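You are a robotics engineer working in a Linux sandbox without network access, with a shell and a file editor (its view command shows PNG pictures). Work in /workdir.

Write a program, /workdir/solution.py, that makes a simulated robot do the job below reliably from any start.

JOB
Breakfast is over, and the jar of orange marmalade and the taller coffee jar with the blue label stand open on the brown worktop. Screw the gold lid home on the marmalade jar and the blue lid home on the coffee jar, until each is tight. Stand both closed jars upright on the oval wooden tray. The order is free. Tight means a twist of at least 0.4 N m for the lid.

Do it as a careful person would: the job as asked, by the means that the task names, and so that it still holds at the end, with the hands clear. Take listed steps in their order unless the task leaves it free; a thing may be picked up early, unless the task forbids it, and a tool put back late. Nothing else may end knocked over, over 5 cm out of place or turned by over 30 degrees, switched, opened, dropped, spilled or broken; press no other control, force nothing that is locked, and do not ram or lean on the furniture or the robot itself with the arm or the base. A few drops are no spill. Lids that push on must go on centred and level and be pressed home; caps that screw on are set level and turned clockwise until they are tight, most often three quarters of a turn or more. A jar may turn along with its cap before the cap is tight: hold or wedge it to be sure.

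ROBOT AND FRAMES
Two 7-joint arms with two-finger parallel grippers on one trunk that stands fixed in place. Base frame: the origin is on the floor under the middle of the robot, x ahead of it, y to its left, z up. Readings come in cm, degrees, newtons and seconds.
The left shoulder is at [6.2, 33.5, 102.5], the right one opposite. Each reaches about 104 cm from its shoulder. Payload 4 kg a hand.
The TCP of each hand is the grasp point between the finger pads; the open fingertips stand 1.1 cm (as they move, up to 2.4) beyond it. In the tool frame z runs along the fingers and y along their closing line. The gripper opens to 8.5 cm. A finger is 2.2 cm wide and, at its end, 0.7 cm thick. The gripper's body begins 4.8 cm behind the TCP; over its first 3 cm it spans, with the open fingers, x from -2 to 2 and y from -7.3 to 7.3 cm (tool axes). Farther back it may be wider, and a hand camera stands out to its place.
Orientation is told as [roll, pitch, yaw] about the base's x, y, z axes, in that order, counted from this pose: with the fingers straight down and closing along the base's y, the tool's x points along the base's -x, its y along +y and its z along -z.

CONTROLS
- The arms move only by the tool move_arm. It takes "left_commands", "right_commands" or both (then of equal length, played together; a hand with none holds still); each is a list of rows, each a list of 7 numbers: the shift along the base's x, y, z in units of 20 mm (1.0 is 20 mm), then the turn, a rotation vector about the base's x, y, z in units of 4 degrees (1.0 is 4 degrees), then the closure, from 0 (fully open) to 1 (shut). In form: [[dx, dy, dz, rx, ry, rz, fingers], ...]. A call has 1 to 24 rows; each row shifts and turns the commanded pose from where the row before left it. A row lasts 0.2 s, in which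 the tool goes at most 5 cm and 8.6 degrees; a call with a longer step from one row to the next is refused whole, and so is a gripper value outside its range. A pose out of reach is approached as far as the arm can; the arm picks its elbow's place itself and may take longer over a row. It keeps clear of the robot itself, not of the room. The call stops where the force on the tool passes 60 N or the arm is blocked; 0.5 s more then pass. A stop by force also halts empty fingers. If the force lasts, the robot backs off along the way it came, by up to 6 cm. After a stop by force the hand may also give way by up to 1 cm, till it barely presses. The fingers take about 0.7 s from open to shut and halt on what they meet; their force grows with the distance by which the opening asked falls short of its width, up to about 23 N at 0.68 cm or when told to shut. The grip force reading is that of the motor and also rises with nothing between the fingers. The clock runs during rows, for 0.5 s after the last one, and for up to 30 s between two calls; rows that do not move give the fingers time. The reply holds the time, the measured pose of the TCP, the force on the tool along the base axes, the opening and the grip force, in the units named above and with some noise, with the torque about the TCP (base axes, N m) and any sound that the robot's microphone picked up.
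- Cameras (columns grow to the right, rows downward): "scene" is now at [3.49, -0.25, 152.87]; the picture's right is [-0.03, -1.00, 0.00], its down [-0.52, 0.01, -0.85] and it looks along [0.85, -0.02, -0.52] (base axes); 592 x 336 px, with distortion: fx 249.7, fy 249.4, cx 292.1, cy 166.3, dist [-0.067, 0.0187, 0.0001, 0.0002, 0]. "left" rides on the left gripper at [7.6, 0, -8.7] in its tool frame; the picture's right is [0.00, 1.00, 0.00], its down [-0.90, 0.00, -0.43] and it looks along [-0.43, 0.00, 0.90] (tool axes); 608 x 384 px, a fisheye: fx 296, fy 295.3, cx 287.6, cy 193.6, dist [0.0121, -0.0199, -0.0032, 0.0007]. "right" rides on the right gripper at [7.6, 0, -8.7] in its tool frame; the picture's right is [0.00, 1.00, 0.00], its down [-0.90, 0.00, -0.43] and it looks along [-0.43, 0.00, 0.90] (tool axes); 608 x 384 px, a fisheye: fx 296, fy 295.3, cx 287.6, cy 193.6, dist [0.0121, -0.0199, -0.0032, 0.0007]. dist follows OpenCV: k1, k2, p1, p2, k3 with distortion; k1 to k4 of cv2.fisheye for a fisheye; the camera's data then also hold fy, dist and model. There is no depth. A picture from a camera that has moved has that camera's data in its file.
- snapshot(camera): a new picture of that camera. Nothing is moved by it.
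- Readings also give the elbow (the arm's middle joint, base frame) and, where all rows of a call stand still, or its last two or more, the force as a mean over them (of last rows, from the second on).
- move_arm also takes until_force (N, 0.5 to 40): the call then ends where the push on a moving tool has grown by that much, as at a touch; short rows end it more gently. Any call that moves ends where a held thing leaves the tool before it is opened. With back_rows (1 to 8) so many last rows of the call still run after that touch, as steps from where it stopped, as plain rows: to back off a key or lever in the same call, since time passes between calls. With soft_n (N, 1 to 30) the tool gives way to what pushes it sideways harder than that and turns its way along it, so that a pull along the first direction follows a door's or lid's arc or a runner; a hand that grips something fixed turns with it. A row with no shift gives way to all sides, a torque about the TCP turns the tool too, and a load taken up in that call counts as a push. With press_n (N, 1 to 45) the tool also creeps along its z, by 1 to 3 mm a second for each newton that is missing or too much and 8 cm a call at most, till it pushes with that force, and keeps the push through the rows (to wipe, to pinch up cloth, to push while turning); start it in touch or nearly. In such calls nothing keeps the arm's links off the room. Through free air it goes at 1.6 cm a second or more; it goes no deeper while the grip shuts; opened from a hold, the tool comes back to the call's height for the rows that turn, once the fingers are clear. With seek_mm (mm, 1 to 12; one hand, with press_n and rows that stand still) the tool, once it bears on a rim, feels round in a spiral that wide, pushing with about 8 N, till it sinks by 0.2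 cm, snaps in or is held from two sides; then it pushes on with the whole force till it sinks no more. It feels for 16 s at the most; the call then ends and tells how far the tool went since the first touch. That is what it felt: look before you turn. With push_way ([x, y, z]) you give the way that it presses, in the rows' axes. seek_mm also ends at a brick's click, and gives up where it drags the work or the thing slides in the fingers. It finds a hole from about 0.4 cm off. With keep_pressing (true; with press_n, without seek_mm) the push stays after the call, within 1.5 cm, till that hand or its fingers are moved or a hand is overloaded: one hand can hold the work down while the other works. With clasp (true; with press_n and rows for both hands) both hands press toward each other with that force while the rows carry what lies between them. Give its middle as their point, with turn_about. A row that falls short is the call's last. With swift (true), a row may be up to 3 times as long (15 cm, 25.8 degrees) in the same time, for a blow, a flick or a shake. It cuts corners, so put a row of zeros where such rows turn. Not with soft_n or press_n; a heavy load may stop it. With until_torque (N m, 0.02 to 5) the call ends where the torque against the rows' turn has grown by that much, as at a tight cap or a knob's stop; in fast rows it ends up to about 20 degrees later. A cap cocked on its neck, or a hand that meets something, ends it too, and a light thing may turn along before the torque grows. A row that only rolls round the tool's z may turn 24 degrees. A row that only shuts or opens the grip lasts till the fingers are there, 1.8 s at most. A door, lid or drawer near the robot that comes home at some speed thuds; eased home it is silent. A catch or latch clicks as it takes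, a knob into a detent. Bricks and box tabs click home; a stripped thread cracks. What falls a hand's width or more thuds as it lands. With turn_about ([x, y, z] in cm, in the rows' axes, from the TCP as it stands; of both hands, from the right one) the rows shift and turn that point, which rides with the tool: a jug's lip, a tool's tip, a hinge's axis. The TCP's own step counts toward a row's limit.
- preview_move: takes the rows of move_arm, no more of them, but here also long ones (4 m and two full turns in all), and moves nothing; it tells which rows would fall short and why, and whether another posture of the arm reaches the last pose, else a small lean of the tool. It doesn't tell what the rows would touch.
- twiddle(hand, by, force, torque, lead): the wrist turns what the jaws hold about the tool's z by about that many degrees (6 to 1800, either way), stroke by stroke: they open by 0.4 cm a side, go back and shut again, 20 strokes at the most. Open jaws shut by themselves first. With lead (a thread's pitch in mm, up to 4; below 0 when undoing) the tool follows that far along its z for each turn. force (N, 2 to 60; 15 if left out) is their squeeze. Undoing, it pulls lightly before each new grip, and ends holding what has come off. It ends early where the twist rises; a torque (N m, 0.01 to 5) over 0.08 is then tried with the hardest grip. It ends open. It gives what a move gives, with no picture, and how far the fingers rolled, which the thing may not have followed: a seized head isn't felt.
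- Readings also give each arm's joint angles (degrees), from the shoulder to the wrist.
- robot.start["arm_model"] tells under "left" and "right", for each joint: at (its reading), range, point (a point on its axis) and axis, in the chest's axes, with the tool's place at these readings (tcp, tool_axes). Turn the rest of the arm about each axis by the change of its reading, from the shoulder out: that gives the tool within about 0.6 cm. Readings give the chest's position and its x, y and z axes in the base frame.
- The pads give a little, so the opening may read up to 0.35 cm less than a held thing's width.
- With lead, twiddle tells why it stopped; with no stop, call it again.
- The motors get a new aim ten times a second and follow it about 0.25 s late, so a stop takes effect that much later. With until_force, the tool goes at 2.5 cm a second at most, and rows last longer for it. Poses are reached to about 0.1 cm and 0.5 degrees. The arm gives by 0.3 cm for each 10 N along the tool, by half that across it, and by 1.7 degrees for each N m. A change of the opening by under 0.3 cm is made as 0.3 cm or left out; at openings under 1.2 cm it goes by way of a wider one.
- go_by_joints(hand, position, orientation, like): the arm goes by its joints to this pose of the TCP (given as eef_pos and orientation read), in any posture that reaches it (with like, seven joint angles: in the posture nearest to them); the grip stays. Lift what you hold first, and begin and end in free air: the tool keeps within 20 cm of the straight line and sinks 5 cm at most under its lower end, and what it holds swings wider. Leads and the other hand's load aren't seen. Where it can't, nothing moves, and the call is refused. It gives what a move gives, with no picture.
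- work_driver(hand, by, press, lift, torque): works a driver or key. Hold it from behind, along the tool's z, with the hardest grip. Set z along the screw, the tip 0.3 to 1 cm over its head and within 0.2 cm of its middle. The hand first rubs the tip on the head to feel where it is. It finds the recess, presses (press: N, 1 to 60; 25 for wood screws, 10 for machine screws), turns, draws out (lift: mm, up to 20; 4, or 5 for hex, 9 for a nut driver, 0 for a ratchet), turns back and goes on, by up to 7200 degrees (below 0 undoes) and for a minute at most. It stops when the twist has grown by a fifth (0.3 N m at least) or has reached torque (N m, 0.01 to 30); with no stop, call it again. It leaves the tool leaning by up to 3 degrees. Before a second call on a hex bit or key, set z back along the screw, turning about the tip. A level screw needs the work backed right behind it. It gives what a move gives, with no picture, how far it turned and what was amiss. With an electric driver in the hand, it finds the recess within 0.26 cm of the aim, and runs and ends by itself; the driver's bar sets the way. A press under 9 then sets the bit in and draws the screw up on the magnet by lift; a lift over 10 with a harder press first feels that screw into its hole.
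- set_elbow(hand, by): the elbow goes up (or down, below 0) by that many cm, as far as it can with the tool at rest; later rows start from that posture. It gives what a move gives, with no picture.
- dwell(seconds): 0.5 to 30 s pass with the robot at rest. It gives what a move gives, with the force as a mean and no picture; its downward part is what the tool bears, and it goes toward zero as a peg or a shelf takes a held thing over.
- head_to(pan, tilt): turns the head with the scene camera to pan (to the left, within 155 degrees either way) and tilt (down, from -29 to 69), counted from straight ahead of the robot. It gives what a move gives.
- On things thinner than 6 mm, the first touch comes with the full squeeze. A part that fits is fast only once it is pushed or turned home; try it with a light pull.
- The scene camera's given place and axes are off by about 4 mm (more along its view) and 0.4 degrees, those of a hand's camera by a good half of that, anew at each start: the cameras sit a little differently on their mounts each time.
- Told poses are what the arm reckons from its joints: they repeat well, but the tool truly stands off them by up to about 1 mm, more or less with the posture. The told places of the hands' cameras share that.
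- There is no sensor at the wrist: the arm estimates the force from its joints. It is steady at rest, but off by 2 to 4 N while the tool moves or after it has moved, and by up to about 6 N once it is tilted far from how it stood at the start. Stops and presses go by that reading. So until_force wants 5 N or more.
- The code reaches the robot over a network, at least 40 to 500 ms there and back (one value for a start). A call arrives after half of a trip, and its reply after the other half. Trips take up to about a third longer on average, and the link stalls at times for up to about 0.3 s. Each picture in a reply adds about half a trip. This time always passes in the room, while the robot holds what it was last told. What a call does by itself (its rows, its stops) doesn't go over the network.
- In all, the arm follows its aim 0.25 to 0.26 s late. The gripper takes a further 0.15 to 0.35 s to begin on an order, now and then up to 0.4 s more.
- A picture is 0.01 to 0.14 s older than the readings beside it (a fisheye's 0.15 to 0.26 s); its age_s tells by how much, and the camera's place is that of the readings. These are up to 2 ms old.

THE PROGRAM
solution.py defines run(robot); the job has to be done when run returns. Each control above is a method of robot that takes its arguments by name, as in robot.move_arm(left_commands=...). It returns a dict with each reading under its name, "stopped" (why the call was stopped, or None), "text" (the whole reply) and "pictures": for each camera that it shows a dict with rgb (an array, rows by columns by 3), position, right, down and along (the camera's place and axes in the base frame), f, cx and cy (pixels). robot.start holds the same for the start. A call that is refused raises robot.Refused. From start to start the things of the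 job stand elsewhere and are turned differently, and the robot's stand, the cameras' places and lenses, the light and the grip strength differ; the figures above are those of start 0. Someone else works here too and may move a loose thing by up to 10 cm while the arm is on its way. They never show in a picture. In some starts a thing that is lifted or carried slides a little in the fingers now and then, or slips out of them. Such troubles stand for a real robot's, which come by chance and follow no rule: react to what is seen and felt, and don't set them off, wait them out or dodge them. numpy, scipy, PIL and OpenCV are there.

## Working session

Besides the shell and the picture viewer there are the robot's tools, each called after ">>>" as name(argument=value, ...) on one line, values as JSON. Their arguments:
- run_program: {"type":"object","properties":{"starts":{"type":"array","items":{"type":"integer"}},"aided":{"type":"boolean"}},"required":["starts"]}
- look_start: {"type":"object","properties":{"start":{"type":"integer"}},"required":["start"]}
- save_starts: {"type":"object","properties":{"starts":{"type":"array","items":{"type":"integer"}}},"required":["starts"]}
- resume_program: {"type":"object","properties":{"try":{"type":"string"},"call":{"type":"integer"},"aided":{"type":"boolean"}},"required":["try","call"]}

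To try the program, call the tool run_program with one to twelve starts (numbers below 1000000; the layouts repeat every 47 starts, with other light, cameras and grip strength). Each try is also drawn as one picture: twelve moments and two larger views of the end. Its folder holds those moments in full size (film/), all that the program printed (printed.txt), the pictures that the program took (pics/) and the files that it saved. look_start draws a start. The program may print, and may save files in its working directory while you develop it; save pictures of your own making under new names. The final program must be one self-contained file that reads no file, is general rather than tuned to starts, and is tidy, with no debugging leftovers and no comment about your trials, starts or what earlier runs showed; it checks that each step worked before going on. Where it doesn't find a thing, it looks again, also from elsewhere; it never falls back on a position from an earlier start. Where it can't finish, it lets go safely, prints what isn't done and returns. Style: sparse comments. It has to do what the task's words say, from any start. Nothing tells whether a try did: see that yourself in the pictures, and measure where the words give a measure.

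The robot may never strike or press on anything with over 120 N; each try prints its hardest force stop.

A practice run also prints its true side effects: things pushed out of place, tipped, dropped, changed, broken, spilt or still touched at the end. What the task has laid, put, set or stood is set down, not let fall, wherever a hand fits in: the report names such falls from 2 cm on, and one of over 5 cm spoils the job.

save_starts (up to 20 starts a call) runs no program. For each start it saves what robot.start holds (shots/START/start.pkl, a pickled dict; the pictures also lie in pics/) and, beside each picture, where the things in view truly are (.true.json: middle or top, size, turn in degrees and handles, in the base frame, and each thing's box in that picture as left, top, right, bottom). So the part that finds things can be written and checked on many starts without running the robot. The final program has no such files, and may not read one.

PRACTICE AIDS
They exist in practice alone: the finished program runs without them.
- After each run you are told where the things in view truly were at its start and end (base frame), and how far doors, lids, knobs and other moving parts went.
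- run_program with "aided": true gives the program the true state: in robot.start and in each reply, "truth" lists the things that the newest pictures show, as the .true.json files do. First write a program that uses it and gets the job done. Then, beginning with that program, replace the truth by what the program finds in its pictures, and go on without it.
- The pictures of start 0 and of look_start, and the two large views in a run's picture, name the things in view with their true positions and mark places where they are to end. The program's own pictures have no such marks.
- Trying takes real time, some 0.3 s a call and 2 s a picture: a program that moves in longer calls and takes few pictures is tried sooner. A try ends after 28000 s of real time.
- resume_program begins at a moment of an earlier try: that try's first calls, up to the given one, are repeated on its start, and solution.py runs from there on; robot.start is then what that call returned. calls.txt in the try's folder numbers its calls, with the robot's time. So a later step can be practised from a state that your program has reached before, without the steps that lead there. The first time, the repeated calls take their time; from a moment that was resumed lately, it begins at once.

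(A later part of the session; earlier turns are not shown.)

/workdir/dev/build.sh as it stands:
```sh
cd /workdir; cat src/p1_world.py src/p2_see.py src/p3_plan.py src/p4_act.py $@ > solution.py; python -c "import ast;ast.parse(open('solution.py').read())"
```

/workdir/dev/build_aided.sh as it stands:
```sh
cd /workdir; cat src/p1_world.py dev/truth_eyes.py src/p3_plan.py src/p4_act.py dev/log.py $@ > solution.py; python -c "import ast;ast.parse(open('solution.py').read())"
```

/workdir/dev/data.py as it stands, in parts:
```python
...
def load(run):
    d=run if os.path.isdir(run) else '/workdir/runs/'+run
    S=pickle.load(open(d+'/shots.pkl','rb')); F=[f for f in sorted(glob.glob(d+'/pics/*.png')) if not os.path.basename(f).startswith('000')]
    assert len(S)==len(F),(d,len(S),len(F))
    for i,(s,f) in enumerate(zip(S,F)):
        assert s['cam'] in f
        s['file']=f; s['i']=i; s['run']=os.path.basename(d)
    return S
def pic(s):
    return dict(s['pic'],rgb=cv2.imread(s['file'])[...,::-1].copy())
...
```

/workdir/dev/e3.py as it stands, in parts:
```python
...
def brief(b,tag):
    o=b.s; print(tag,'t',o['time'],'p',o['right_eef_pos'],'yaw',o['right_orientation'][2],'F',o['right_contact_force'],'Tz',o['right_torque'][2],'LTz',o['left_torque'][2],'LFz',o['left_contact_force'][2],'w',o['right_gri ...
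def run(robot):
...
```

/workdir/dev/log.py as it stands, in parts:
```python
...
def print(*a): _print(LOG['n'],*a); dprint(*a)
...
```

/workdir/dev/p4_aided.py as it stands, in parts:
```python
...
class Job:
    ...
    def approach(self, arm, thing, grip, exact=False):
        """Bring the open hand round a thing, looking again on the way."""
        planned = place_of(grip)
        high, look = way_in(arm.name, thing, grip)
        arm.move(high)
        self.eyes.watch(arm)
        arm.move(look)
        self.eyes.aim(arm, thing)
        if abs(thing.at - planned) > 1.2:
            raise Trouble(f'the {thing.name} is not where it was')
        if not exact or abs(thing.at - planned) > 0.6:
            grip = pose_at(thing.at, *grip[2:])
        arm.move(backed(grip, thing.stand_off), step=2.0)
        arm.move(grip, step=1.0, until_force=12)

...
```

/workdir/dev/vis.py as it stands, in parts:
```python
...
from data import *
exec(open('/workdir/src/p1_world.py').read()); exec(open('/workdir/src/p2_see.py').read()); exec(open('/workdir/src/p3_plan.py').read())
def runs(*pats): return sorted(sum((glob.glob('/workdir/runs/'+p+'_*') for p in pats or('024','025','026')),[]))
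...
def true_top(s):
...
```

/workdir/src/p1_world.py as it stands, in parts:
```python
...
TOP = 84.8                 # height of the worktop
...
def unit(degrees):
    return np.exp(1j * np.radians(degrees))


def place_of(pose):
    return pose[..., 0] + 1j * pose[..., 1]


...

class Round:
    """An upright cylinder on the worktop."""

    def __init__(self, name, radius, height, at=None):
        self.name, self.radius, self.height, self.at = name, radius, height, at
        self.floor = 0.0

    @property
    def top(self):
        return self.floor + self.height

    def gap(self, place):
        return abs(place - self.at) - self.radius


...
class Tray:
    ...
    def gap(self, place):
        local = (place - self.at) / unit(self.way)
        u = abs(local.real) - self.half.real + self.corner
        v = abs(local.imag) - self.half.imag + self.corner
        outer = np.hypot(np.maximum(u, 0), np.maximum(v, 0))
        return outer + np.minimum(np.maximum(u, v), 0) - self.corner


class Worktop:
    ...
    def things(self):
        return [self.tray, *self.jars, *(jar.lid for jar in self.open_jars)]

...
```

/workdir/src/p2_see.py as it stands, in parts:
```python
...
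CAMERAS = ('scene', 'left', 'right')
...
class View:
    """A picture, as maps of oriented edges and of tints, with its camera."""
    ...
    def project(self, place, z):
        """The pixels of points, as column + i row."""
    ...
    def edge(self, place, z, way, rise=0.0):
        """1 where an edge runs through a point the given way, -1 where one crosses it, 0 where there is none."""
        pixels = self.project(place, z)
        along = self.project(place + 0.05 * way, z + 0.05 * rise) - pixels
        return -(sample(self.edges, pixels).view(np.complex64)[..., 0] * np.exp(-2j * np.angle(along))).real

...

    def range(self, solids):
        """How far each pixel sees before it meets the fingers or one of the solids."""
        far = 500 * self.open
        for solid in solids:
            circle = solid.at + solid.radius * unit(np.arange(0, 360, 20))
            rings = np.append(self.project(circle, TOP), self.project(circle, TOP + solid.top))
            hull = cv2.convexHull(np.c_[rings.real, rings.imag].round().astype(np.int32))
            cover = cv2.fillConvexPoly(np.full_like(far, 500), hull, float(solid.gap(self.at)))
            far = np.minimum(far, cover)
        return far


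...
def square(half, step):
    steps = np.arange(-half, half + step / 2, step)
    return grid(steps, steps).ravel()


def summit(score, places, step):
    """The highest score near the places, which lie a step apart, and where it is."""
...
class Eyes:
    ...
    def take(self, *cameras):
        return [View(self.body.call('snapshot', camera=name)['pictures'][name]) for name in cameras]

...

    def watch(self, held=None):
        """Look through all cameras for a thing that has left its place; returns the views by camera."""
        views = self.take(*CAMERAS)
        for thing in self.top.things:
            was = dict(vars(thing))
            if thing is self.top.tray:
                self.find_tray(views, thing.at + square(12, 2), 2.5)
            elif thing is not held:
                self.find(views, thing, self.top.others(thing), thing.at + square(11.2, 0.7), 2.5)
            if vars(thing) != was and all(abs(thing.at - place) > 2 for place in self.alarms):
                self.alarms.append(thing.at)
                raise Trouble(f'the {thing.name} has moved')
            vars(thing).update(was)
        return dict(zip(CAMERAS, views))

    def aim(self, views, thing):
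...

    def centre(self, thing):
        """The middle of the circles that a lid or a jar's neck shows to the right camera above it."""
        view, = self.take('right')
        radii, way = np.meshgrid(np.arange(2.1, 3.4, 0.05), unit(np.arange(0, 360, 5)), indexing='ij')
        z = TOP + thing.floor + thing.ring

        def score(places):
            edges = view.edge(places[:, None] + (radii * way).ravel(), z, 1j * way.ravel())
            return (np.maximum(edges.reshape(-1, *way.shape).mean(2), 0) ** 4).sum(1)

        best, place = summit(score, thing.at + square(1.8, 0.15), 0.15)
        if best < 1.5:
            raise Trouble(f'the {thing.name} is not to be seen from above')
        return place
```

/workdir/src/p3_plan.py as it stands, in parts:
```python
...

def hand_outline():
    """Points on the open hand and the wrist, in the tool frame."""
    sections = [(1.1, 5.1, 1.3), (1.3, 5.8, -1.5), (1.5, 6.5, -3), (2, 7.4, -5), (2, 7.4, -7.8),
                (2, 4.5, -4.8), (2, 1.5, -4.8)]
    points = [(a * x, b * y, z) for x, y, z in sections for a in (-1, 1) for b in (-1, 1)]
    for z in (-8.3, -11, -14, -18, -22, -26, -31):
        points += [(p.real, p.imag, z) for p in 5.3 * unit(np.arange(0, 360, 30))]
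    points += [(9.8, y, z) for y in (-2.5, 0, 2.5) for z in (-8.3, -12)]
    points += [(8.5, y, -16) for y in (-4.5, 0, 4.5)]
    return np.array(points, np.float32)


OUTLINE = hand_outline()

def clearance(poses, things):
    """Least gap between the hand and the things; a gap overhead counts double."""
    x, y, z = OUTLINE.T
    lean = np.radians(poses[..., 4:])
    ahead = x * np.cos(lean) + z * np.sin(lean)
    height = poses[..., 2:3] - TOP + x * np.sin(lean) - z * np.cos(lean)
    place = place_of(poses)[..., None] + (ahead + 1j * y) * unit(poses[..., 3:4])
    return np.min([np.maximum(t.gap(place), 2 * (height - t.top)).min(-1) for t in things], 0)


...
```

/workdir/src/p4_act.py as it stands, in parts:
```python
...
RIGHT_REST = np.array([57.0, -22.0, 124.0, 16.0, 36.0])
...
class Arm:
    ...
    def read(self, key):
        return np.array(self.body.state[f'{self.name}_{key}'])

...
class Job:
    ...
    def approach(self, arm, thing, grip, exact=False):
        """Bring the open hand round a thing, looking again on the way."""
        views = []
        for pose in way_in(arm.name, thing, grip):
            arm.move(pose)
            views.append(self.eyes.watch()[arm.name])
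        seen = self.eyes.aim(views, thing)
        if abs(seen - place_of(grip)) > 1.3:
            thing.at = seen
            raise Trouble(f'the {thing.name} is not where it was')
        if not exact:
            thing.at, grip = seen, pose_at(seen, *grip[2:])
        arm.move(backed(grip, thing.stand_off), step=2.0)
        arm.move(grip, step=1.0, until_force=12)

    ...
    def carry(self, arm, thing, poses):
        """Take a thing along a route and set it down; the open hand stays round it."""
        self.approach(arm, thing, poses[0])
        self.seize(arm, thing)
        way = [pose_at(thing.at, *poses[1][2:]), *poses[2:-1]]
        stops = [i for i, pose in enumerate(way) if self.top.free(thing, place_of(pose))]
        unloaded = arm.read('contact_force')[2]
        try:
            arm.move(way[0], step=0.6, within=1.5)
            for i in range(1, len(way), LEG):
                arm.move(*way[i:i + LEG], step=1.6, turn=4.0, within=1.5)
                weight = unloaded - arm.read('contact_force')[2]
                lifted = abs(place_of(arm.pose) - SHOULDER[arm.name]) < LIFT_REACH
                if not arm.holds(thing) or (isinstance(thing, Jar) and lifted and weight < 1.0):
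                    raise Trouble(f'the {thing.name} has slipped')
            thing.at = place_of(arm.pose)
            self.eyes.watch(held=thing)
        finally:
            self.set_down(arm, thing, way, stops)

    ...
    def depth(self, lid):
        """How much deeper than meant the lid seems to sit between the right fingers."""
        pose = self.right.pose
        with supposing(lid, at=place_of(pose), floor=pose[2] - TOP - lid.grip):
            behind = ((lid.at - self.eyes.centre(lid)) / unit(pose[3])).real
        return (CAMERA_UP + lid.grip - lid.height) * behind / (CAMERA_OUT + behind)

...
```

View /workdir/dev/m.png

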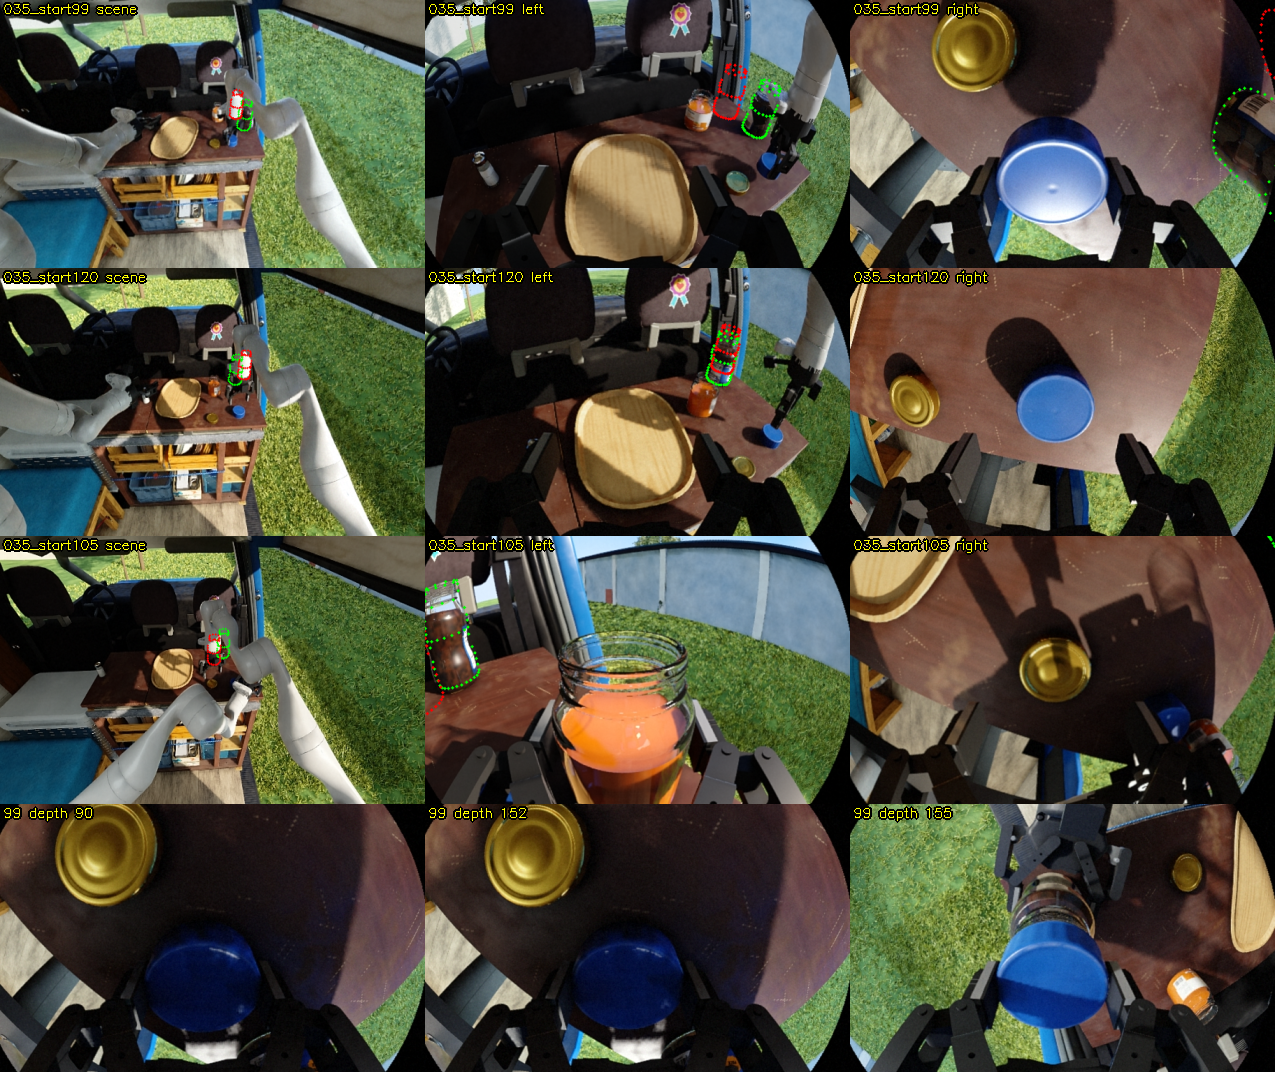

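```bash
cd /workdir && cat > dev/v18.py <<'E'
import sys; sys.path.insert(0,'/workdir/dev')
from vis import *
def sc(view,at,z):
    radii, way = np.meshgrid(np.arange(2.1, 3.4, 0.05), unit(np.arange(0, 360, 5)), indexing='ij')
    def score(places):
        edges = view.edge(places[:, None] + (radii * way).ravel(), z, 1j * way.ravel())
        return (np.maximum(edges.reshape(-1, *way.shape).mean(2), 0) ** 4).sum(1)
    return summit(score, at + square(1.8, 0.15), 0.15)
from multiprocessing import Pool
def one(r):
    out=[]
    for s in load(r):
        if not s['tag'].startswith('centre'): continue
        top=true_top(s); v=View(pic(s)); tcp=np.array(s['state']['right_eef_pos'])
        d='depth' in s['tag']; p=place_of(tcp) if d else v.at
        t=min((t for t in top.things[1:] if t.at is not None and (not d or isinstance(t,Lid))),key=lambda t:abs(t.at-p))
        z=TOP+t.floor+t.ring; b,pl=sc(v,t.at,z)
        bg=max(sc(v,t.at+4.5*unit(a),z)[0] for a in (0,120,240))
        out.append((t.name,'depth' if d else 'pin',s['run'],s['n'],b,abs(pl-t.at),bg))
    return out
R=sum(Pool(4).map(one,runs(*sys.argv[1:])),[])
for k in sorted({r[:2] for r in R}):
    L=sorted((r for r in R if r[:2]==k),key=lambda r:r[4])
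    print(k,len(L),'low:',[(r[2][9:],r[3],round(r[4],2),round(r[5],2)) for r in L[:5]],'median',round(L[len(L)//2][4],1),'bg',np.round(sorted(r[6] for r in L)[-3:],2))
E
nproc; time python dev/v18.py 035
```

```text
2
('blue lid', 'depth') 21 low: [('99', 90, np.float64(1.47), np.float64(0.1)), ('120', 267, np.float64(1.6), np.float64(0.38)), ('99', 152, np.float64(1.78), np.float64(0.11)), ('128', 83, np.float64(2.4), np.float64(0.11)), ('127', 116, np.float64(2.57), np.float64(0.48))] median 3.9 bg [0.27 0.28 0.29]
('blue lid', 'pin') 22 low: [('96', 307, np.float64(8.85), np.float64(0.27)), ('96', 309, np.float64(9.26), np.float64(0.5)), ('127', 102, np.float64(9.35), np.float64(0.42)), ('127', 104, np.float64(9.98), np.float64(0.35)), ('99', 140, np.float64(9.98), np.float64(0.16))] median 11.5 bg [0.17 1.39 1.52]
('coffee jar', 'pin') 22 low: [('99', 74, np.float64(4.56), np.float64(0.15)), ('127', 98, np.float64(4.76), np.float64(0.28)), ('99', 72, np.float64(4.81), np.float64(0.24)), ('99', 136, np.float64(4.85), np.float64(0.12)), ('114', 203, np.float64(5.13), np.float64(0.2))] median 6.0 bg [0.09 0.13 0.13]
('gold lid', 'depth') 20 low: [('115', 119, np.float64(4.27), np.float64(0.22)), ('120', 135, np.float64(4.62), np.float64(0.33)), ('127', 242, np.float64(4.74), np.float64(0.53)), ('113', 89, np.float64(4.93), np.float64(0.13)), ('105', 178, np.float64(5.06), np.float64(0.2))] median 5.7 bg [0.1  0.11 0.29]
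('gold lid', 'pin') 22 low: [('113', 72, np.float64(8.96), np.float64(0.25)), ('105', 164, np.float64(9.83), np.float64(0.25)), ('105', 74, np.float64(9.92), np.float64(0.25)), ('105', 166, np.float64(10.25), np.float64(0.32)), ('98', 117, np.float64(10.37), np.float64(0.14))] median 11.8 bg [0.17 0.18 0.26]
('marmalade jar', 'pin') 24 low: [('115', 98, np.float64(10.34), np.float64(0.51)), ('105', 160, np.float64(10.35), np.float64(0.28)), ('96', 124, np.float64(10.47), np.float64(0.31)), ('115', 100, np.float64(10.54), np.float64(0.46)), ('120', 116, np.float64(10.77), np.float64(0.3))] median 12.2 bg [0.21 0.22 0.48]
real	1m51.354s
user	3m4.470s
sys	0m25.169s
```

```bash
cd /workdir && cp -r src dev/src_035 && python - <<'E'
import re
p='src/p2_see.py'; s=open(p).read()
s=s.replace('''    def range(self, solids):
        """How far each pixel sees before it meets the fingers or one of the solids."""
        far = 500 * self.open
        for solid in solids:
            circle = solid.at + solid.radius * unit(np.arange(0, 360, 20))
            rings = np.append(self.project(circle, TOP), self.project(circle, TOP + solid.top))
            hull = cv2.convexHull(np.c_[rings.real, rings.imag].round().astype(np.int32))
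            cover = cv2.fillConvexPoly(np.full_like(far, 500), hull, float(solid.gap(self.at)))
            far = np.minimum(far, cover)
        return far
''','''    def hull(self, place, height):
        pixels = self.project(place, TOP + height).ravel()
        return cv2.convexHull(np.c_[pixels.real, pixels.imag].round().astype(np.int32))

    def hide_hand(self, pose):
        cv2.fillConvexPoly(self.open, self.hull(*hand_points(pose)), 0)

    def range(self, solids):
        """How far each pixel sees before it meets a hand or one of the solids."""
        far = 500 * self.open
        for solid in solids:
            hull = self.hull(solid.at + solid.radius * unit(np.arange(0, 360, 20)), np.array([[0], [solid.top]]))
            cover = cv2.fillConvexPoly(np.full_like(far, 500), hull, float(solid.gap(self.at)))
            far = np.minimum(far, cover)
        return far
''')
s=s.replace('''    def watch(self, held=None):
        """Look through all cameras for a thing that has left its place; returns the views by camera."""
        views = self.take(*CAMERAS)
''','''    def watch(self, arm, held=None):
        """Look through all cameras for a thing that has left its place; returns the working arm's view."""
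        views = self.take(*CAMERAS)
        views[0].hide_hand(arm.pose)
''')
s=s.replace("        return dict(zip(CAMERAS, views))\n","        return views[CAMERAS.index(arm.name)]\n")
s=s.replace("    def centre(self, thing):","    def centre(self, thing, enough=1.5):").replace("        if best < 1.5:\n","        if best < enough:\n")
open(p,'w').write(s)
p='src/p3_plan.py'; s=open(p).read()
a=s.index('def hand_outline'); b=s.index('def clearance')
outline=s[a:b]; s=s[:a]+s[b:]
s=s.replace('''    x, y, z = OUTLINE.T
    lean = np.radians(poses[..., 4:])
    ahead = x * np.cos(lean) + z * np.sin(lean)
    height = poses[..., 2:3] - TOP + x * np.sin(lean) - z * np.cos(lean)
    place = place_of(poses)[..., None] + (ahead + 1j * y) * unit(poses[..., 3:4])
''','''    place, height = hand_points(poses)
''')
open(p,'w').write(s)
p='src/p1_world.py'; s=open(p).read()
s=s.replace('class Round:\n',outline+'''def hand_points(poses):
    """The places of those points and their heights over the worktop."""
    x, y, z = OUTLINE.T
    lean = np.radians(poses[..., 4:])
    ahead = x * np.cos(lean) + z * np.sin(lean)
    height = poses[..., 2:3] - TOP + x * np.sin(lean) - z * np.cos(lean)
    return place_of(poses)[..., None] + (ahead + 1j * y) * unit(poses[..., 3:4]), height


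class Round:
''')
open(p,'w').write(s)
p='src/p4_act.py'; s=open(p).read()
s=s.replace("self.eyes.watch()[arm.name]","self.eyes.watch(arm)").replace("self.eyes.watch(held=thing)","self.eyes.watch(arm, held=thing)").replace("self.eyes.centre(lid))","self.eyes.centre(lid, enough=0.5))")
open(p,'w').write(s)
E
cat > dev/v19.py <<'E'
import sys; sys.path.insert(0,'/workdir/dev')
from vis import *
exec(open('/workdir/src/p4_act.py').read())
from multiprocessing import Pool
import types
def one(r):
    S=load(r); out=[]; rng=np.random.default_rng(1)
    for i,s in enumerate(S):
        if not(s['tag'].startswith('watch') and s['cam']=='scene'): continue
        g=S[i:i+3]; b=types.SimpleNamespace(state=s['state']); L,R=Arm(b,'left'),Arm(b,'right')
        arm=R if abs(R.pose-RIGHT_REST)[:3].max()>3 else L
        res=[]; k=rng.integers(100); d=unit(rng.uniform(0,360))*rng.uniform(5,10)
        for mask in (0,1):
            V=[View(pic(x)) for x in g]
            if not mask: V[0].hide_hand=lambda p:None
            for moved in (0,1):
                top=true_top(g[-1]); held=None
                for t in top.things: t.at=g[0]['at'][t.name]
                if s['tag'].startswith('watch<carry'): held=min(top.things[1:],key=lambda t:abs(t.at-place_of(arm.pose)))
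                if moved:
                    c=[t for t in top.things if t is not held]; t=c[k%len(c)]; t.at+=d
                E=Eyes(None,top); E.take=lambda *a:V
                try: E.watch(arm,held); res.append(0)
                except Trouble as e: res.append(1)
        out.append((s['run'],s['n'],*res))
    return out
R=sum(Pool(2).map(one,runs(*sys.argv[1:])),[])
A=np.array([r[2:] for r in R]); print(len(R),'false/true alarms without mask, with mask',A.sum(0)); print([r for r in R if r[2] or r[4]])
E
time python dev/v19.py 035
```

```text
251 false/true alarms without mask, with mask [  4 218   0 232]
[('035_start105', 82, 1, 1, 0, 1), ('035_start105', 172, 1, 1, 0, 0), ('035_start120', 45, 1, 1, 0, 1), ('035_start99', 28, 1, 1, 0, 0)]
real	3m39.703s
user	6m6.815s
sys	0m3.036s
```

```bash
cd /workdir && bash dev/build.sh dev/log.py dev/log2.py && python -m pyflakes solution.py 2>&1 | head; df -h /workdir | tail -1
```

```text
python3.13: No module named pyflakes
/dev/vda        252G  2.3G   79G   3% /
```

>>> run_program(starts=[99,116,117,118,119,121,122,123,124,125,126,129], aided=true)

```text
start 99: the program ran to its end; ended at 476 s after 276 calls; force stops 0; side effects: none; picture: runs/036_start99/film.png
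truly, at the start (base frame, cm): orange marmalade jar middle [95.0, -9.7, 89.9], turned -145.0 degrees; oval wooden tray middle [80.3, 16.5, 85.6], turned 74.0 degrees; coffee jar middle [85.9, -26.5, 92.9], turned 70.0 degrees
truly, at the end (base frame, cm): orange marmalade jar middle [74.7, 18.2, 90.5], turned -126.0 degrees; oval wooden tray middle [80.3, 16.5, 85.6], turned 74.0 degrees; coffee jar middle [86.7, 15.0, 93.5], turned 101.0 degrees; lid middle [74.7, 18.2, 95.3], turned 153.0 degrees; lid middle [86.7, 15.0, 100.7], turned 98.0 degrees; sliding worktop middle [84.7, -1.1, 83.7], slid to 0.0 (shut 0.0, open 30.5); salt shaker middle [92.5, 46.0, 89.2], turned -90.0 degrees
truly, parts that move: sliding worktop slides from 0 (shut) to 305 (open) mm: 0 at the start, 0 to 0.1 on the way, 0 at the end; passenger headrest slides from 0 (shut) to 60 (open) mm: -0 at the start, -0 to -0 on the way, -0 at the end; plate drawer slides from 0 (shut) to 300 (open) mm: 0 at the start, 0 to 0 on the way, 0 at the end; narrow seat headrest slides from 0 (shut) to 60 (open) mm: -0 at the start, -0 to -0 on the way, -0 at the end
276 The gold lid is tight; the marmalade jar stands on the tray.
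276 The blue lid is tight; the coffee jar stands on the tray.

start 116: the program ran to its end; ended at 494 s after 270 calls; force stops 0; side effects: none; picture: runs/036_start116/film.png
truly, at the start (base frame, cm): orange marmalade jar middle [91.7, -23.1, 89.9], turned -154.0 degrees; oval wooden tray middle [79.0, 13.0, 85.6], turned -90.0 degrees; coffee jar middle [81.7, -11.3, 92.9], turned -69.0 degrees; lid middle [68.0, -6.0, 85.5], turned -90.0 degrees
truly, at the end (base frame, cm): orange marmalade jar middle [85.4, 13.2, 90.5], turned -125.0 degrees; oval wooden tray middle [79.0, 13.0, 85.6], turned -90.0 degrees; coffee jar middle [73.1, 13.4, 93.5], turned -61.0 degrees; lid middle [73.1, 13.4, 100.7], turned -160.0 degrees; lid middle [85.4, 13.2, 95.3], turned 139.0 degrees; salt shaker middle [79.0, 38.6, 89.2], turned -90.0 degrees; sliding worktop middle [79.7, -1.1, 83.7], slid to 0.0 (shut 0.0, open 30.5)
truly, parts that move: sliding worktop slides from 0 (shut) to 305 (open) mm: 0 at the start, 0 to 0.1 on the way, 0 at the end; passenger headrest slides from 0 (shut) to 60 (open) mm: -0 at the start, -0 to -0 on the way, -0 at the end; plate drawer slides from 0 (shut) to 300 (open) mm: 0 at the start, 0 to 0 on the way, 0 at the end; narrow seat headrest slides from 0 (shut) to 60 (open) mm: -0 at the start, -0 to -0 on the way, -0 at the end
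270 The gold lid is tight; the marmalade jar stands on the tray.
270 The blue lid is tight; the coffee jar stands on the tray.

start 117: the program ran to its end; ended at 416 s after 259 calls; force stops 0; side effects: none; picture: runs/036_start117/film.png
truly, at the start (base frame, cm): orange marmalade jar middle [93.8, -6.9, 89.9], turned -18.0 degrees; oval wooden tray middle [87.0, 19.9, 85.6], turned 88.0 degrees; coffee jar middle [79.0, -25.2, 92.9], turned 160.0 degrees; lid middle [67.0, -19.0, 86.1], turned -90.0 degrees; lid middle [68.0, -6.0, 85.5], turned -90.0 degrees
truly, at the end (base frame, cm): orange marmalade jar middle [93.5, 20.3, 90.5], turned 1.0 degrees; oval wooden tray middle [87.0, 19.9, 85.6], turned 88.0 degrees; coffee jar middle [81.3, 20.3, 93.5], turned -145.0 degrees; lid middle [81.3, 20.3, 100.7], turned -108.0 degrees; lid middle [93.5, 20.3, 95.3], turned -105.0 degrees; salt shaker middle [72.7, 46.0, 89.2], turned -90.0 degrees; sliding worktop middle [79.7, -1.0, 83.7], slid to 0.0 (shut 0.0, open 30.5)
truly, parts that move: sliding worktop slides from 0 (shut) to 305 (open) mm: 0 at the start, 0 to 0 on the way, 0 at the end; narrow seat headrest slides from 0 (shut) to 60 (open) mm: -0 at the start, -0 to -0 on the way, -0 at the end; passenger headrest slides from 0 (shut) to 60 (open) mm: -0 at the start, -0 to -0 on the way, -0 at the end; plate drawer slides from 0 (shut) to 300 (open) mm: 0 at the start, 0 to 0 on the way, 0 at the end
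259 The gold lid is tight; the marmalade jar stands on the tray.
259 The blue lid is tight; the coffee jar stands on the tray.

start 118: the program ran to its end; ended at 428 s after 243 calls; force stops 0; side effects: none; picture: runs/036_start118/film.png
truly, at the start (base frame, cm): orange marmalade jar middle [84.7, -27.3, 89.9], turned 99.0 degrees; oval wooden tray middle [70.5, 10.0, 85.6], turned -77.0 degrees; coffee jar middle [71.2, -21.9, 92.9], turned -89.0 degrees
truly, at the end (base frame, cm): orange marmalade jar middle [64.5, 5.3, 90.5], turned 131.0 degrees; oval wooden tray middle [70.5, 10.0, 85.6], turned -77.0 degrees; coffee jar middle [75.8, 12.1, 93.5], turned 6.0 degrees; lid middle [75.8, 12.1, 100.7], turned 134.0 degrees; lid middle [64.5, 5.3, 95.3], turned 132.0 degrees; salt shaker middle [74.0, 52.0, 89.2], turned -90.0 degrees; narrow seat headrest middle [104.8, 23.3, 109.1], slid to -0.0 (shut 0.0, open 6.0); sliding worktop middle [74.7, -6.1, 83.7], slid to 0.0 (shut 0.0, open 30.5); rosette sticker middle [98.9, -14.4, 112.0], turned -90.0 degrees
truly, parts that move: narrow seat headrest slides from 0 (shut) to 60 (open) mm: -0 at the start, -0 to -0 on the way, -0 at the end; sliding worktop slides from 0 (shut) to 305 (open) mm: 0 at the start, 0 to 0 on the way, 0 at the end; passenger headrest slides from 0 (shut) to 60 (open) mm: -0 at the start, -0 to -0 on the way, -0 at the end; plate drawer slides from 0 (shut) to 300 (open) mm: 0 at the start, 0 to 0 on the way, 0 at the end
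243 The gold lid is tight; the marmalade jar stands on the tray.
243 The blue lid is tight; the coffee jar stands on the tray.

start 119: the program ran to its end; ended at 434 s after 285 calls; force stops 0; side effects: none; picture: runs/036_start119/film.png
truly, at the start (base frame, cm): orange marmalade jar middle [89.1, -10.7, 89.9], turned -86.0 degrees; oval wooden tray middle [88.7, 13.4, 85.6], turned -91.0 degrees; coffee jar middle [88.6, -22.2, 92.9], turned -162.0 degrees; salt shaker middle [65.7, 41.0, 89.2], turned -90.0 degrees; lid middle [72.0, -24.0, 86.1], turned -90.0 degrees; lid middle [73.0, -11.0, 85.5], turned -90.0 degrees
truly, at the end (base frame, cm): orange marmalade jar middle [93.9, 13.4, 90.5], turned -33.0 degrees; oval wooden tray middle [88.7, 13.4, 85.6], turned -91.0 degrees; coffee jar middle [83.6, 13.6, 93.5], turned -151.0 degrees; lid middle [83.6, 13.6, 100.7], turned 124.0 degrees; salt shaker middle [65.7, 41.0, 89.2], turned -90.0 degrees; lid middle [93.9, 13.4, 95.3], turned 101.0 degrees; sliding worktop middle [84.7, -6.1, 83.7], slid to 0.01 (shut 0.0, open 30.5)
truly, parts that move: sliding worktop slides from 0 (shut) to 305 (open) mm: 0.1 at the start, 0 to 0.1 on the way, 0.1 at the end; plate drawer slides from 0 (shut) to 300 (open) mm: 0 at the start, 0 to 0 on the way, 0 at the end; passenger headrest slides from 0 (shut) to 60 (open) mm: -0 at the start, -0 to -0 on the way, -0 at the end; narrow seat headrest slides from 0 (shut) to 60 (open) mm: -0 at the start, -0 to -0 on the way, -0 at the end
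285 The gold lid is tight; the marmalade jar stands on the tray.
285 The blue lid is tight; the coffee jar stands on the tray.

start 121: the program ran to its end; ended at 406 s after 248 calls; force stops 0; side effects: none; picture: runs/036_start121/film.png
truly, at the start (base frame, cm): orange marmalade jar middle [93.2, -9.1, 89.9], turned 96.0 degrees; oval wooden tray middle [79.0, 13.0, 85.6], turned -90.0 degrees; coffee jar middle [91.7, -21.6, 92.9], turned -175.0 degrees; lid middle [68.0, -6.0, 85.5], turned -90.0 degrees; lid middle [67.0, -19.0, 86.1], turned -90.0 degrees
truly, at the end (base frame, cm): orange marmalade jar middle [85.0, 12.9, 90.5], turned 120.0 degrees; oval wooden tray middle [79.0, 13.0, 85.6], turned -90.0 degrees; coffee jar middle [71.7, 13.2, 93.5], turned -152.0 degrees; lid middle [71.7, 13.2, 100.7], turned -132.0 degrees; lid middle [85.0, 12.9, 95.3], turned 151.0 degrees; sliding worktop middle [79.7, -1.1, 83.7], slid to 0.0 (shut 0.0, open 30.5); salt shaker middle [94.7, 46.0, 89.2], turned -90.0 degrees
truly, parts that move: sliding worktop slides from 0 (shut) to 305 (open) mm: 0 at the start, 0 to 0.1 on the way, 0 at the end; narrow seat headrest slides from 0 (shut) to 60 (open) mm: -0 at the start, -0 to -0 on the way, -0 at the end; passenger headrest slides from 0 (shut) to 60 (open) mm: -0 at the start, -0 to -0 on the way, -0 at the end; plate drawer slides from 0 (shut) to 300 (open) mm: 0 at the start, 0 to 0 on the way, 0 at the end
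248 The gold lid is tight; the marmalade jar stands on the tray.
248 The blue lid is tight; the coffee jar stands on the tray.

start 122: the program ran to its end; ended at 425 s after 244 calls; force stops 0; side effects: none; picture: runs/036_start122/film.png
truly, at the start (base frame, cm): orange marmalade jar middle [86.2, -7.4, 89.9], turned 131.0 degrees; oval wooden tray middle [80.9, 18.0, 85.6], turned 81.0 degrees; coffee jar middle [81.0, -22.6, 92.9], turned -151.0 degrees; lid middle [68.0, -6.0, 85.5], turned -90.0 degrees
truly, at the end (base frame, cm): orange marmalade jar middle [86.9, 16.3, 90.5], turned 145.0 degrees; oval wooden tray middle [80.9, 17.9, 85.6], turned 81.0 degrees; coffee jar middle [74.9, 19.3, 93.5], turned -118.0 degrees; lid middle [74.9, 19.3, 100.7], turned -126.0 degrees; lid middle [86.9, 16.3, 95.3], turned -112.0 degrees; salt shaker middle [85.0, 46.0, 89.2], turned -90.0 degrees; sliding worktop middle [79.7, -1.1, 83.7], slid to 0.01 (shut 0.0, open 30.5)
truly, parts that move: sliding worktop slides from 0 (shut) to 305 (open) mm: 0 at the start, 0 to 0.1 on the way, 0.1 at the end; passenger headrest slides from 0 (shut) to 60 (open) mm: -0 at the start, -0 to -0 on the way, -0 at the end; plate drawer slides from 0 (shut) to 300 (open) mm: 0 at the start, 0 to 0 on the way, 0 at the end; narrow seat headrest slides from 0 (shut) to 60 (open) mm: -0 at the start, -0 to -0 on the way, -0 at the end
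244 The gold lid is tight; the marmalade jar stands on the tray.
244 The blue lid is tight; the coffee jar stands on the tray.

start 123: the program ran to its end; ended at 533 s after 307 calls; force stops 0; side effects: none; picture: runs/036_start123/film.png
truly, at the start (base frame, cm): orange marmalade jar middle [95.7, -13.8, 89.9], turned -122.0 degrees; oval wooden tray middle [79.0, 13.0, 85.6], turned -90.0 degrees; coffee jar middle [85.5, -28.7, 92.9], turned 3.0 degrees; lid middle [67.0, -19.0, 86.1], turned -90.0 degrees; lid middle [68.0, -6.0, 85.5], turned -90.0 degrees
truly, at the end (base frame, cm): orange marmalade jar middle [82.7, 12.9, 90.5], turned -91.0 degrees; oval wooden tray middle [79.0, 13.0, 85.6], turned -90.0 degrees; coffee jar middle [71.6, 10.0, 93.5], turned 24.0 degrees; lid middle [71.6, 10.0, 100.7], turned -133.0 degrees; lid middle [82.7, 12.9, 95.3], turned 164.0 degrees; salt shaker middle [68.3, 46.0, 89.2], turned -90.0 degrees; sliding worktop middle [79.7, -1.1, 83.7], slid to 0.01 (shut 0.0, open 30.5); narrow seat headrest middle [109.8, 28.3, 109.1], slid to -0.0 (shut 0.0, open 6.0)
truly, parts that move: sliding worktop slides from 0 (shut) to 305 (open) mm: 0 at the start, 0 to 0.1 on the way, 0.1 at the end; narrow seat headrest slides from 0 (shut) to 60 (open) mm: -0 at the start, -0 to -0 on the way, -0 at the end; passenger headrest slides from 0 (shut) to 60 (open) mm: -0 at the start, -0 to -0 on the way, -0 at the end; plate drawer slides from 0 (shut) to 300 (open) mm: 0 at the start, 0 to 0 on the way, 0 at the end
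265 Setback: the coffee jar has slipped.
307 The gold lid is tight; the marmalade jar stands on the tray.
307 The blue lid is tight; the coffee jar stands on the tray.

start 124: the program ran to its end; ended at 401 s after 246 calls; force stops 0; side effects: none; picture: runs/036_start124/film.png
truly, at the start (base frame, cm): orange marmalade jar middle [90.0, -9.2, 89.9], turned 68.0 degrees; oval wooden tray middle [80.5, 13.4, 85.6], turned -93.0 degrees; coffee jar middle [77.5, -14.5, 92.9], turned -139.0 degrees; lid middle [63.0, -6.0, 85.5], turned -90.0 degrees; lid middle [62.0, -19.0, 86.1], turned -90.0 degrees; sliding worktop middle [74.7, -1.1, 83.7], slid to -0.0 (shut 0.0, open 30.5)
truly, at the end (base frame, cm): orange marmalade jar middle [86.9, 13.5, 90.5], turned 114.0 degrees; oval wooden tray middle [80.5, 13.4, 85.6], turned -93.0 degrees; coffee jar middle [74.7, 13.5, 93.5], turned -121.0 degrees; lid middle [74.7, 13.5, 100.7], turned -121.0 degrees; lid middle [86.9, 13.5, 95.3], turned 159.0 degrees; salt shaker middle [74.0, 38.6, 89.2], turned -90.0 degrees; sliding worktop middle [74.7, -1.1, 83.7], slid to 0.0 (shut 0.0, open 30.5); narrow seat headrest middle [104.8, 28.3, 109.1], slid to -0.0 (shut 0.0, open 6.0)
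truly, parts that move: sliding worktop slides from 0 (shut) to 305 (open) mm: -0 at the start, -0 to 0.1 on the way, 0 at the end; narrow seat headrest slides from 0 (shut) to 60 (open) mm: -0 at the start, -0 to -0 on the way, -0 at the end; passenger headrest slides from 0 (shut) to 60 (open) mm: -0 at the start, -0 to -0 on the way, -0 at the end; plate drawer slides from 0 (shut) to 300 (open) mm: 0 at the start, 0 to 0 on the way, 0 at the end
246 The gold lid is tight; the marmalade jar stands on the tray.
246 The blue lid is tight; the coffee jar stands on the tray.

start 125: the program ran to its end; ended at 410 s after 253 calls; force stops 0; side effects: none; picture: runs/036_start125/film.png
truly, at the start (base frame, cm): orange marmalade jar middle [93.1, -8.4, 89.9], turned 82.0 degrees; oval wooden tray middle [79.1, 17.3, 85.6], turned 95.0 degrees; coffee jar middle [81.1, -6.7, 92.9], turned -155.0 degrees; lid middle [68.0, -6.0, 85.5], turned -90.0 degrees; lid middle [67.0, -19.0, 86.1], turned -90.0 degrees
truly, at the end (base frame, cm): orange marmalade jar middle [73.1, 17.8, 90.5], turned 93.0 degrees; oval wooden tray middle [79.1, 17.3, 85.6], turned 95.0 degrees; coffee jar middle [85.3, 17.9, 93.5], turned -123.0 degrees; lid middle [73.1, 17.8, 95.3], turned 150.0 degrees; lid middle [85.3, 17.9, 100.7], turned -170.0 degrees; salt shaker middle [86.7, 46.0, 89.2], turned -90.0 degrees; sliding worktop middle [79.7, -1.1, 83.7], slid to 0.0 (shut 0.0, open 30.5)
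truly, parts that move: sliding worktop slides from 0 (shut) to 305 (open) mm: 0 at the start, 0 to 0.1 on the way, 0 at the end; narrow seat headrest slides from 0 (shut) to 60 (open) mm: -0 at the start, -0 to -0 on the way, -0 at the end; passenger headrest slides from 0 (shut) to 60 (open) mm: -0 at the start, -0 to -0 on the way, -0 at the end; plate drawer slides from 0 (shut) to 300 (open) mm: 0 at the start, 0 to 0 on the way, 0 at the end
253 The gold lid is tight; the marmalade jar stands on the tray.
253 The blue lid is tight; the coffee jar stands on the tray.

start 126: the program ran to its end; ended at 422 s after 249 calls; force stops 0; side effects: none; picture: runs/036_start126/film.png
truly, at the start (base frame, cm): orange marmalade jar middle [94.2, -5.6, 89.9], turned 2.0 degrees; oval wooden tray middle [79.0, 15.4, 85.6], turned -90.0 degrees; coffee jar middle [88.8, -27.7, 92.9], turned -123.0 degrees; lid middle [67.0, -19.0, 86.1], turned -90.0 degrees; lid middle [68.0, -6.0, 85.5], turned -90.0 degrees
truly, at the end (base frame, cm): orange marmalade jar middle [82.0, 15.6, 90.5], turned 10.0 degrees; oval wooden tray middle [79.0, 15.4, 85.6], turned -90.0 degrees; coffee jar middle [71.7, 12.6, 93.5], turned -94.0 degrees; lid middle [71.7, 12.6, 100.7], turned -122.0 degrees; lid middle [82.0, 15.6, 95.3], turned 163.0 degrees; salt shaker middle [79.0, 40.1, 89.2], turned -90.0 degrees; sliding worktop middle [79.7, -1.1, 83.7], slid to 0.0 (shut 0.0, open 30.5)
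truly, parts that move: sliding worktop slides from 0 (shut) to 305 (open) mm: 0 at the start, 0 to 0 on the way, 0 at the end; passenger headrest slides from 0 (shut) to 60 (open) mm: -0 at the start, -0 to -0 on the way, -0 at the end; narrow seat headrest slides from 0 (shut) to 60 (open) mm: -0 at the start, -0 to -0 on the way, -0 at the end; plate drawer slides from 0 (shut) to 300 (open) mm: 0 at the start, 0 to 0 on the way, 0 at the end
249 The gold lid is tight; the marmalade jar stands on the tray.
249 The blue lid is tight; the coffee jar stands on the tray.

start 129: the program ran to its end; ended at 387 s after 235 calls; force stops 0; side effects: none; picture: runs/036_start129/film.png
truly, at the start (base frame, cm): orange marmalade jar middle [72.7, -24.9, 89.9], turned -24.0 degrees; oval wooden tray middle [74.0, 13.0, 85.6], turned -90.0 degrees; coffee jar middle [84.6, -23.9, 92.9], turned -150.0 degrees; lid middle [62.0, -19.0, 86.1], turned -90.0 degrees; lid middle [63.0, -6.0, 85.5], turned -90.0 degrees
truly, at the end (base frame, cm): orange marmalade jar middle [80.1, 12.8, 90.5], turned 20.0 degrees; oval wooden tray middle [74.0, 13.0, 85.6], turned -90.0 degrees; coffee jar middle [69.4, 11.4, 93.5], turned -131.0 degrees; lid middle [69.4, 11.4, 100.7], turned -123.0 degrees; lid middle [80.1, 12.8, 95.3], turned 150.0 degrees; salt shaker middle [62.3, 46.0, 89.2], turned -90.0 degrees; sliding worktop middle [74.7, -1.1, 83.7], slid to 0.01 (shut 0.0, open 30.5); narrow seat headrest middle [104.8, 28.3, 109.1], slid to -0.0 (shut 0.0, open 6.0)
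truly, parts that move: sliding worktop slides from 0 (shut) to 305 (open) mm: 0 at the start, 0 to 0.1 on the way, 0.1 at the end; narrow seat headrest slides from 0 (shut) to 60 (open) mm: -0 at the start, -0 to -0 on the way, -0 at the end; passenger headrest slides from 0 (shut) to 60 (open) mm: -0 at the start, -0 to -0 on the way, -0 at the end; plate drawer slides from 0 (shut) to 300 (open) mm: 0 at the start, 0 to 0 on the way, 0 at the end
35 Setback: the gold lid has moved.
235 The gold lid is tight; the marmalade jar stands on the tray.
235 The blue lid is tight; the coffee jar stands on the tray.
```

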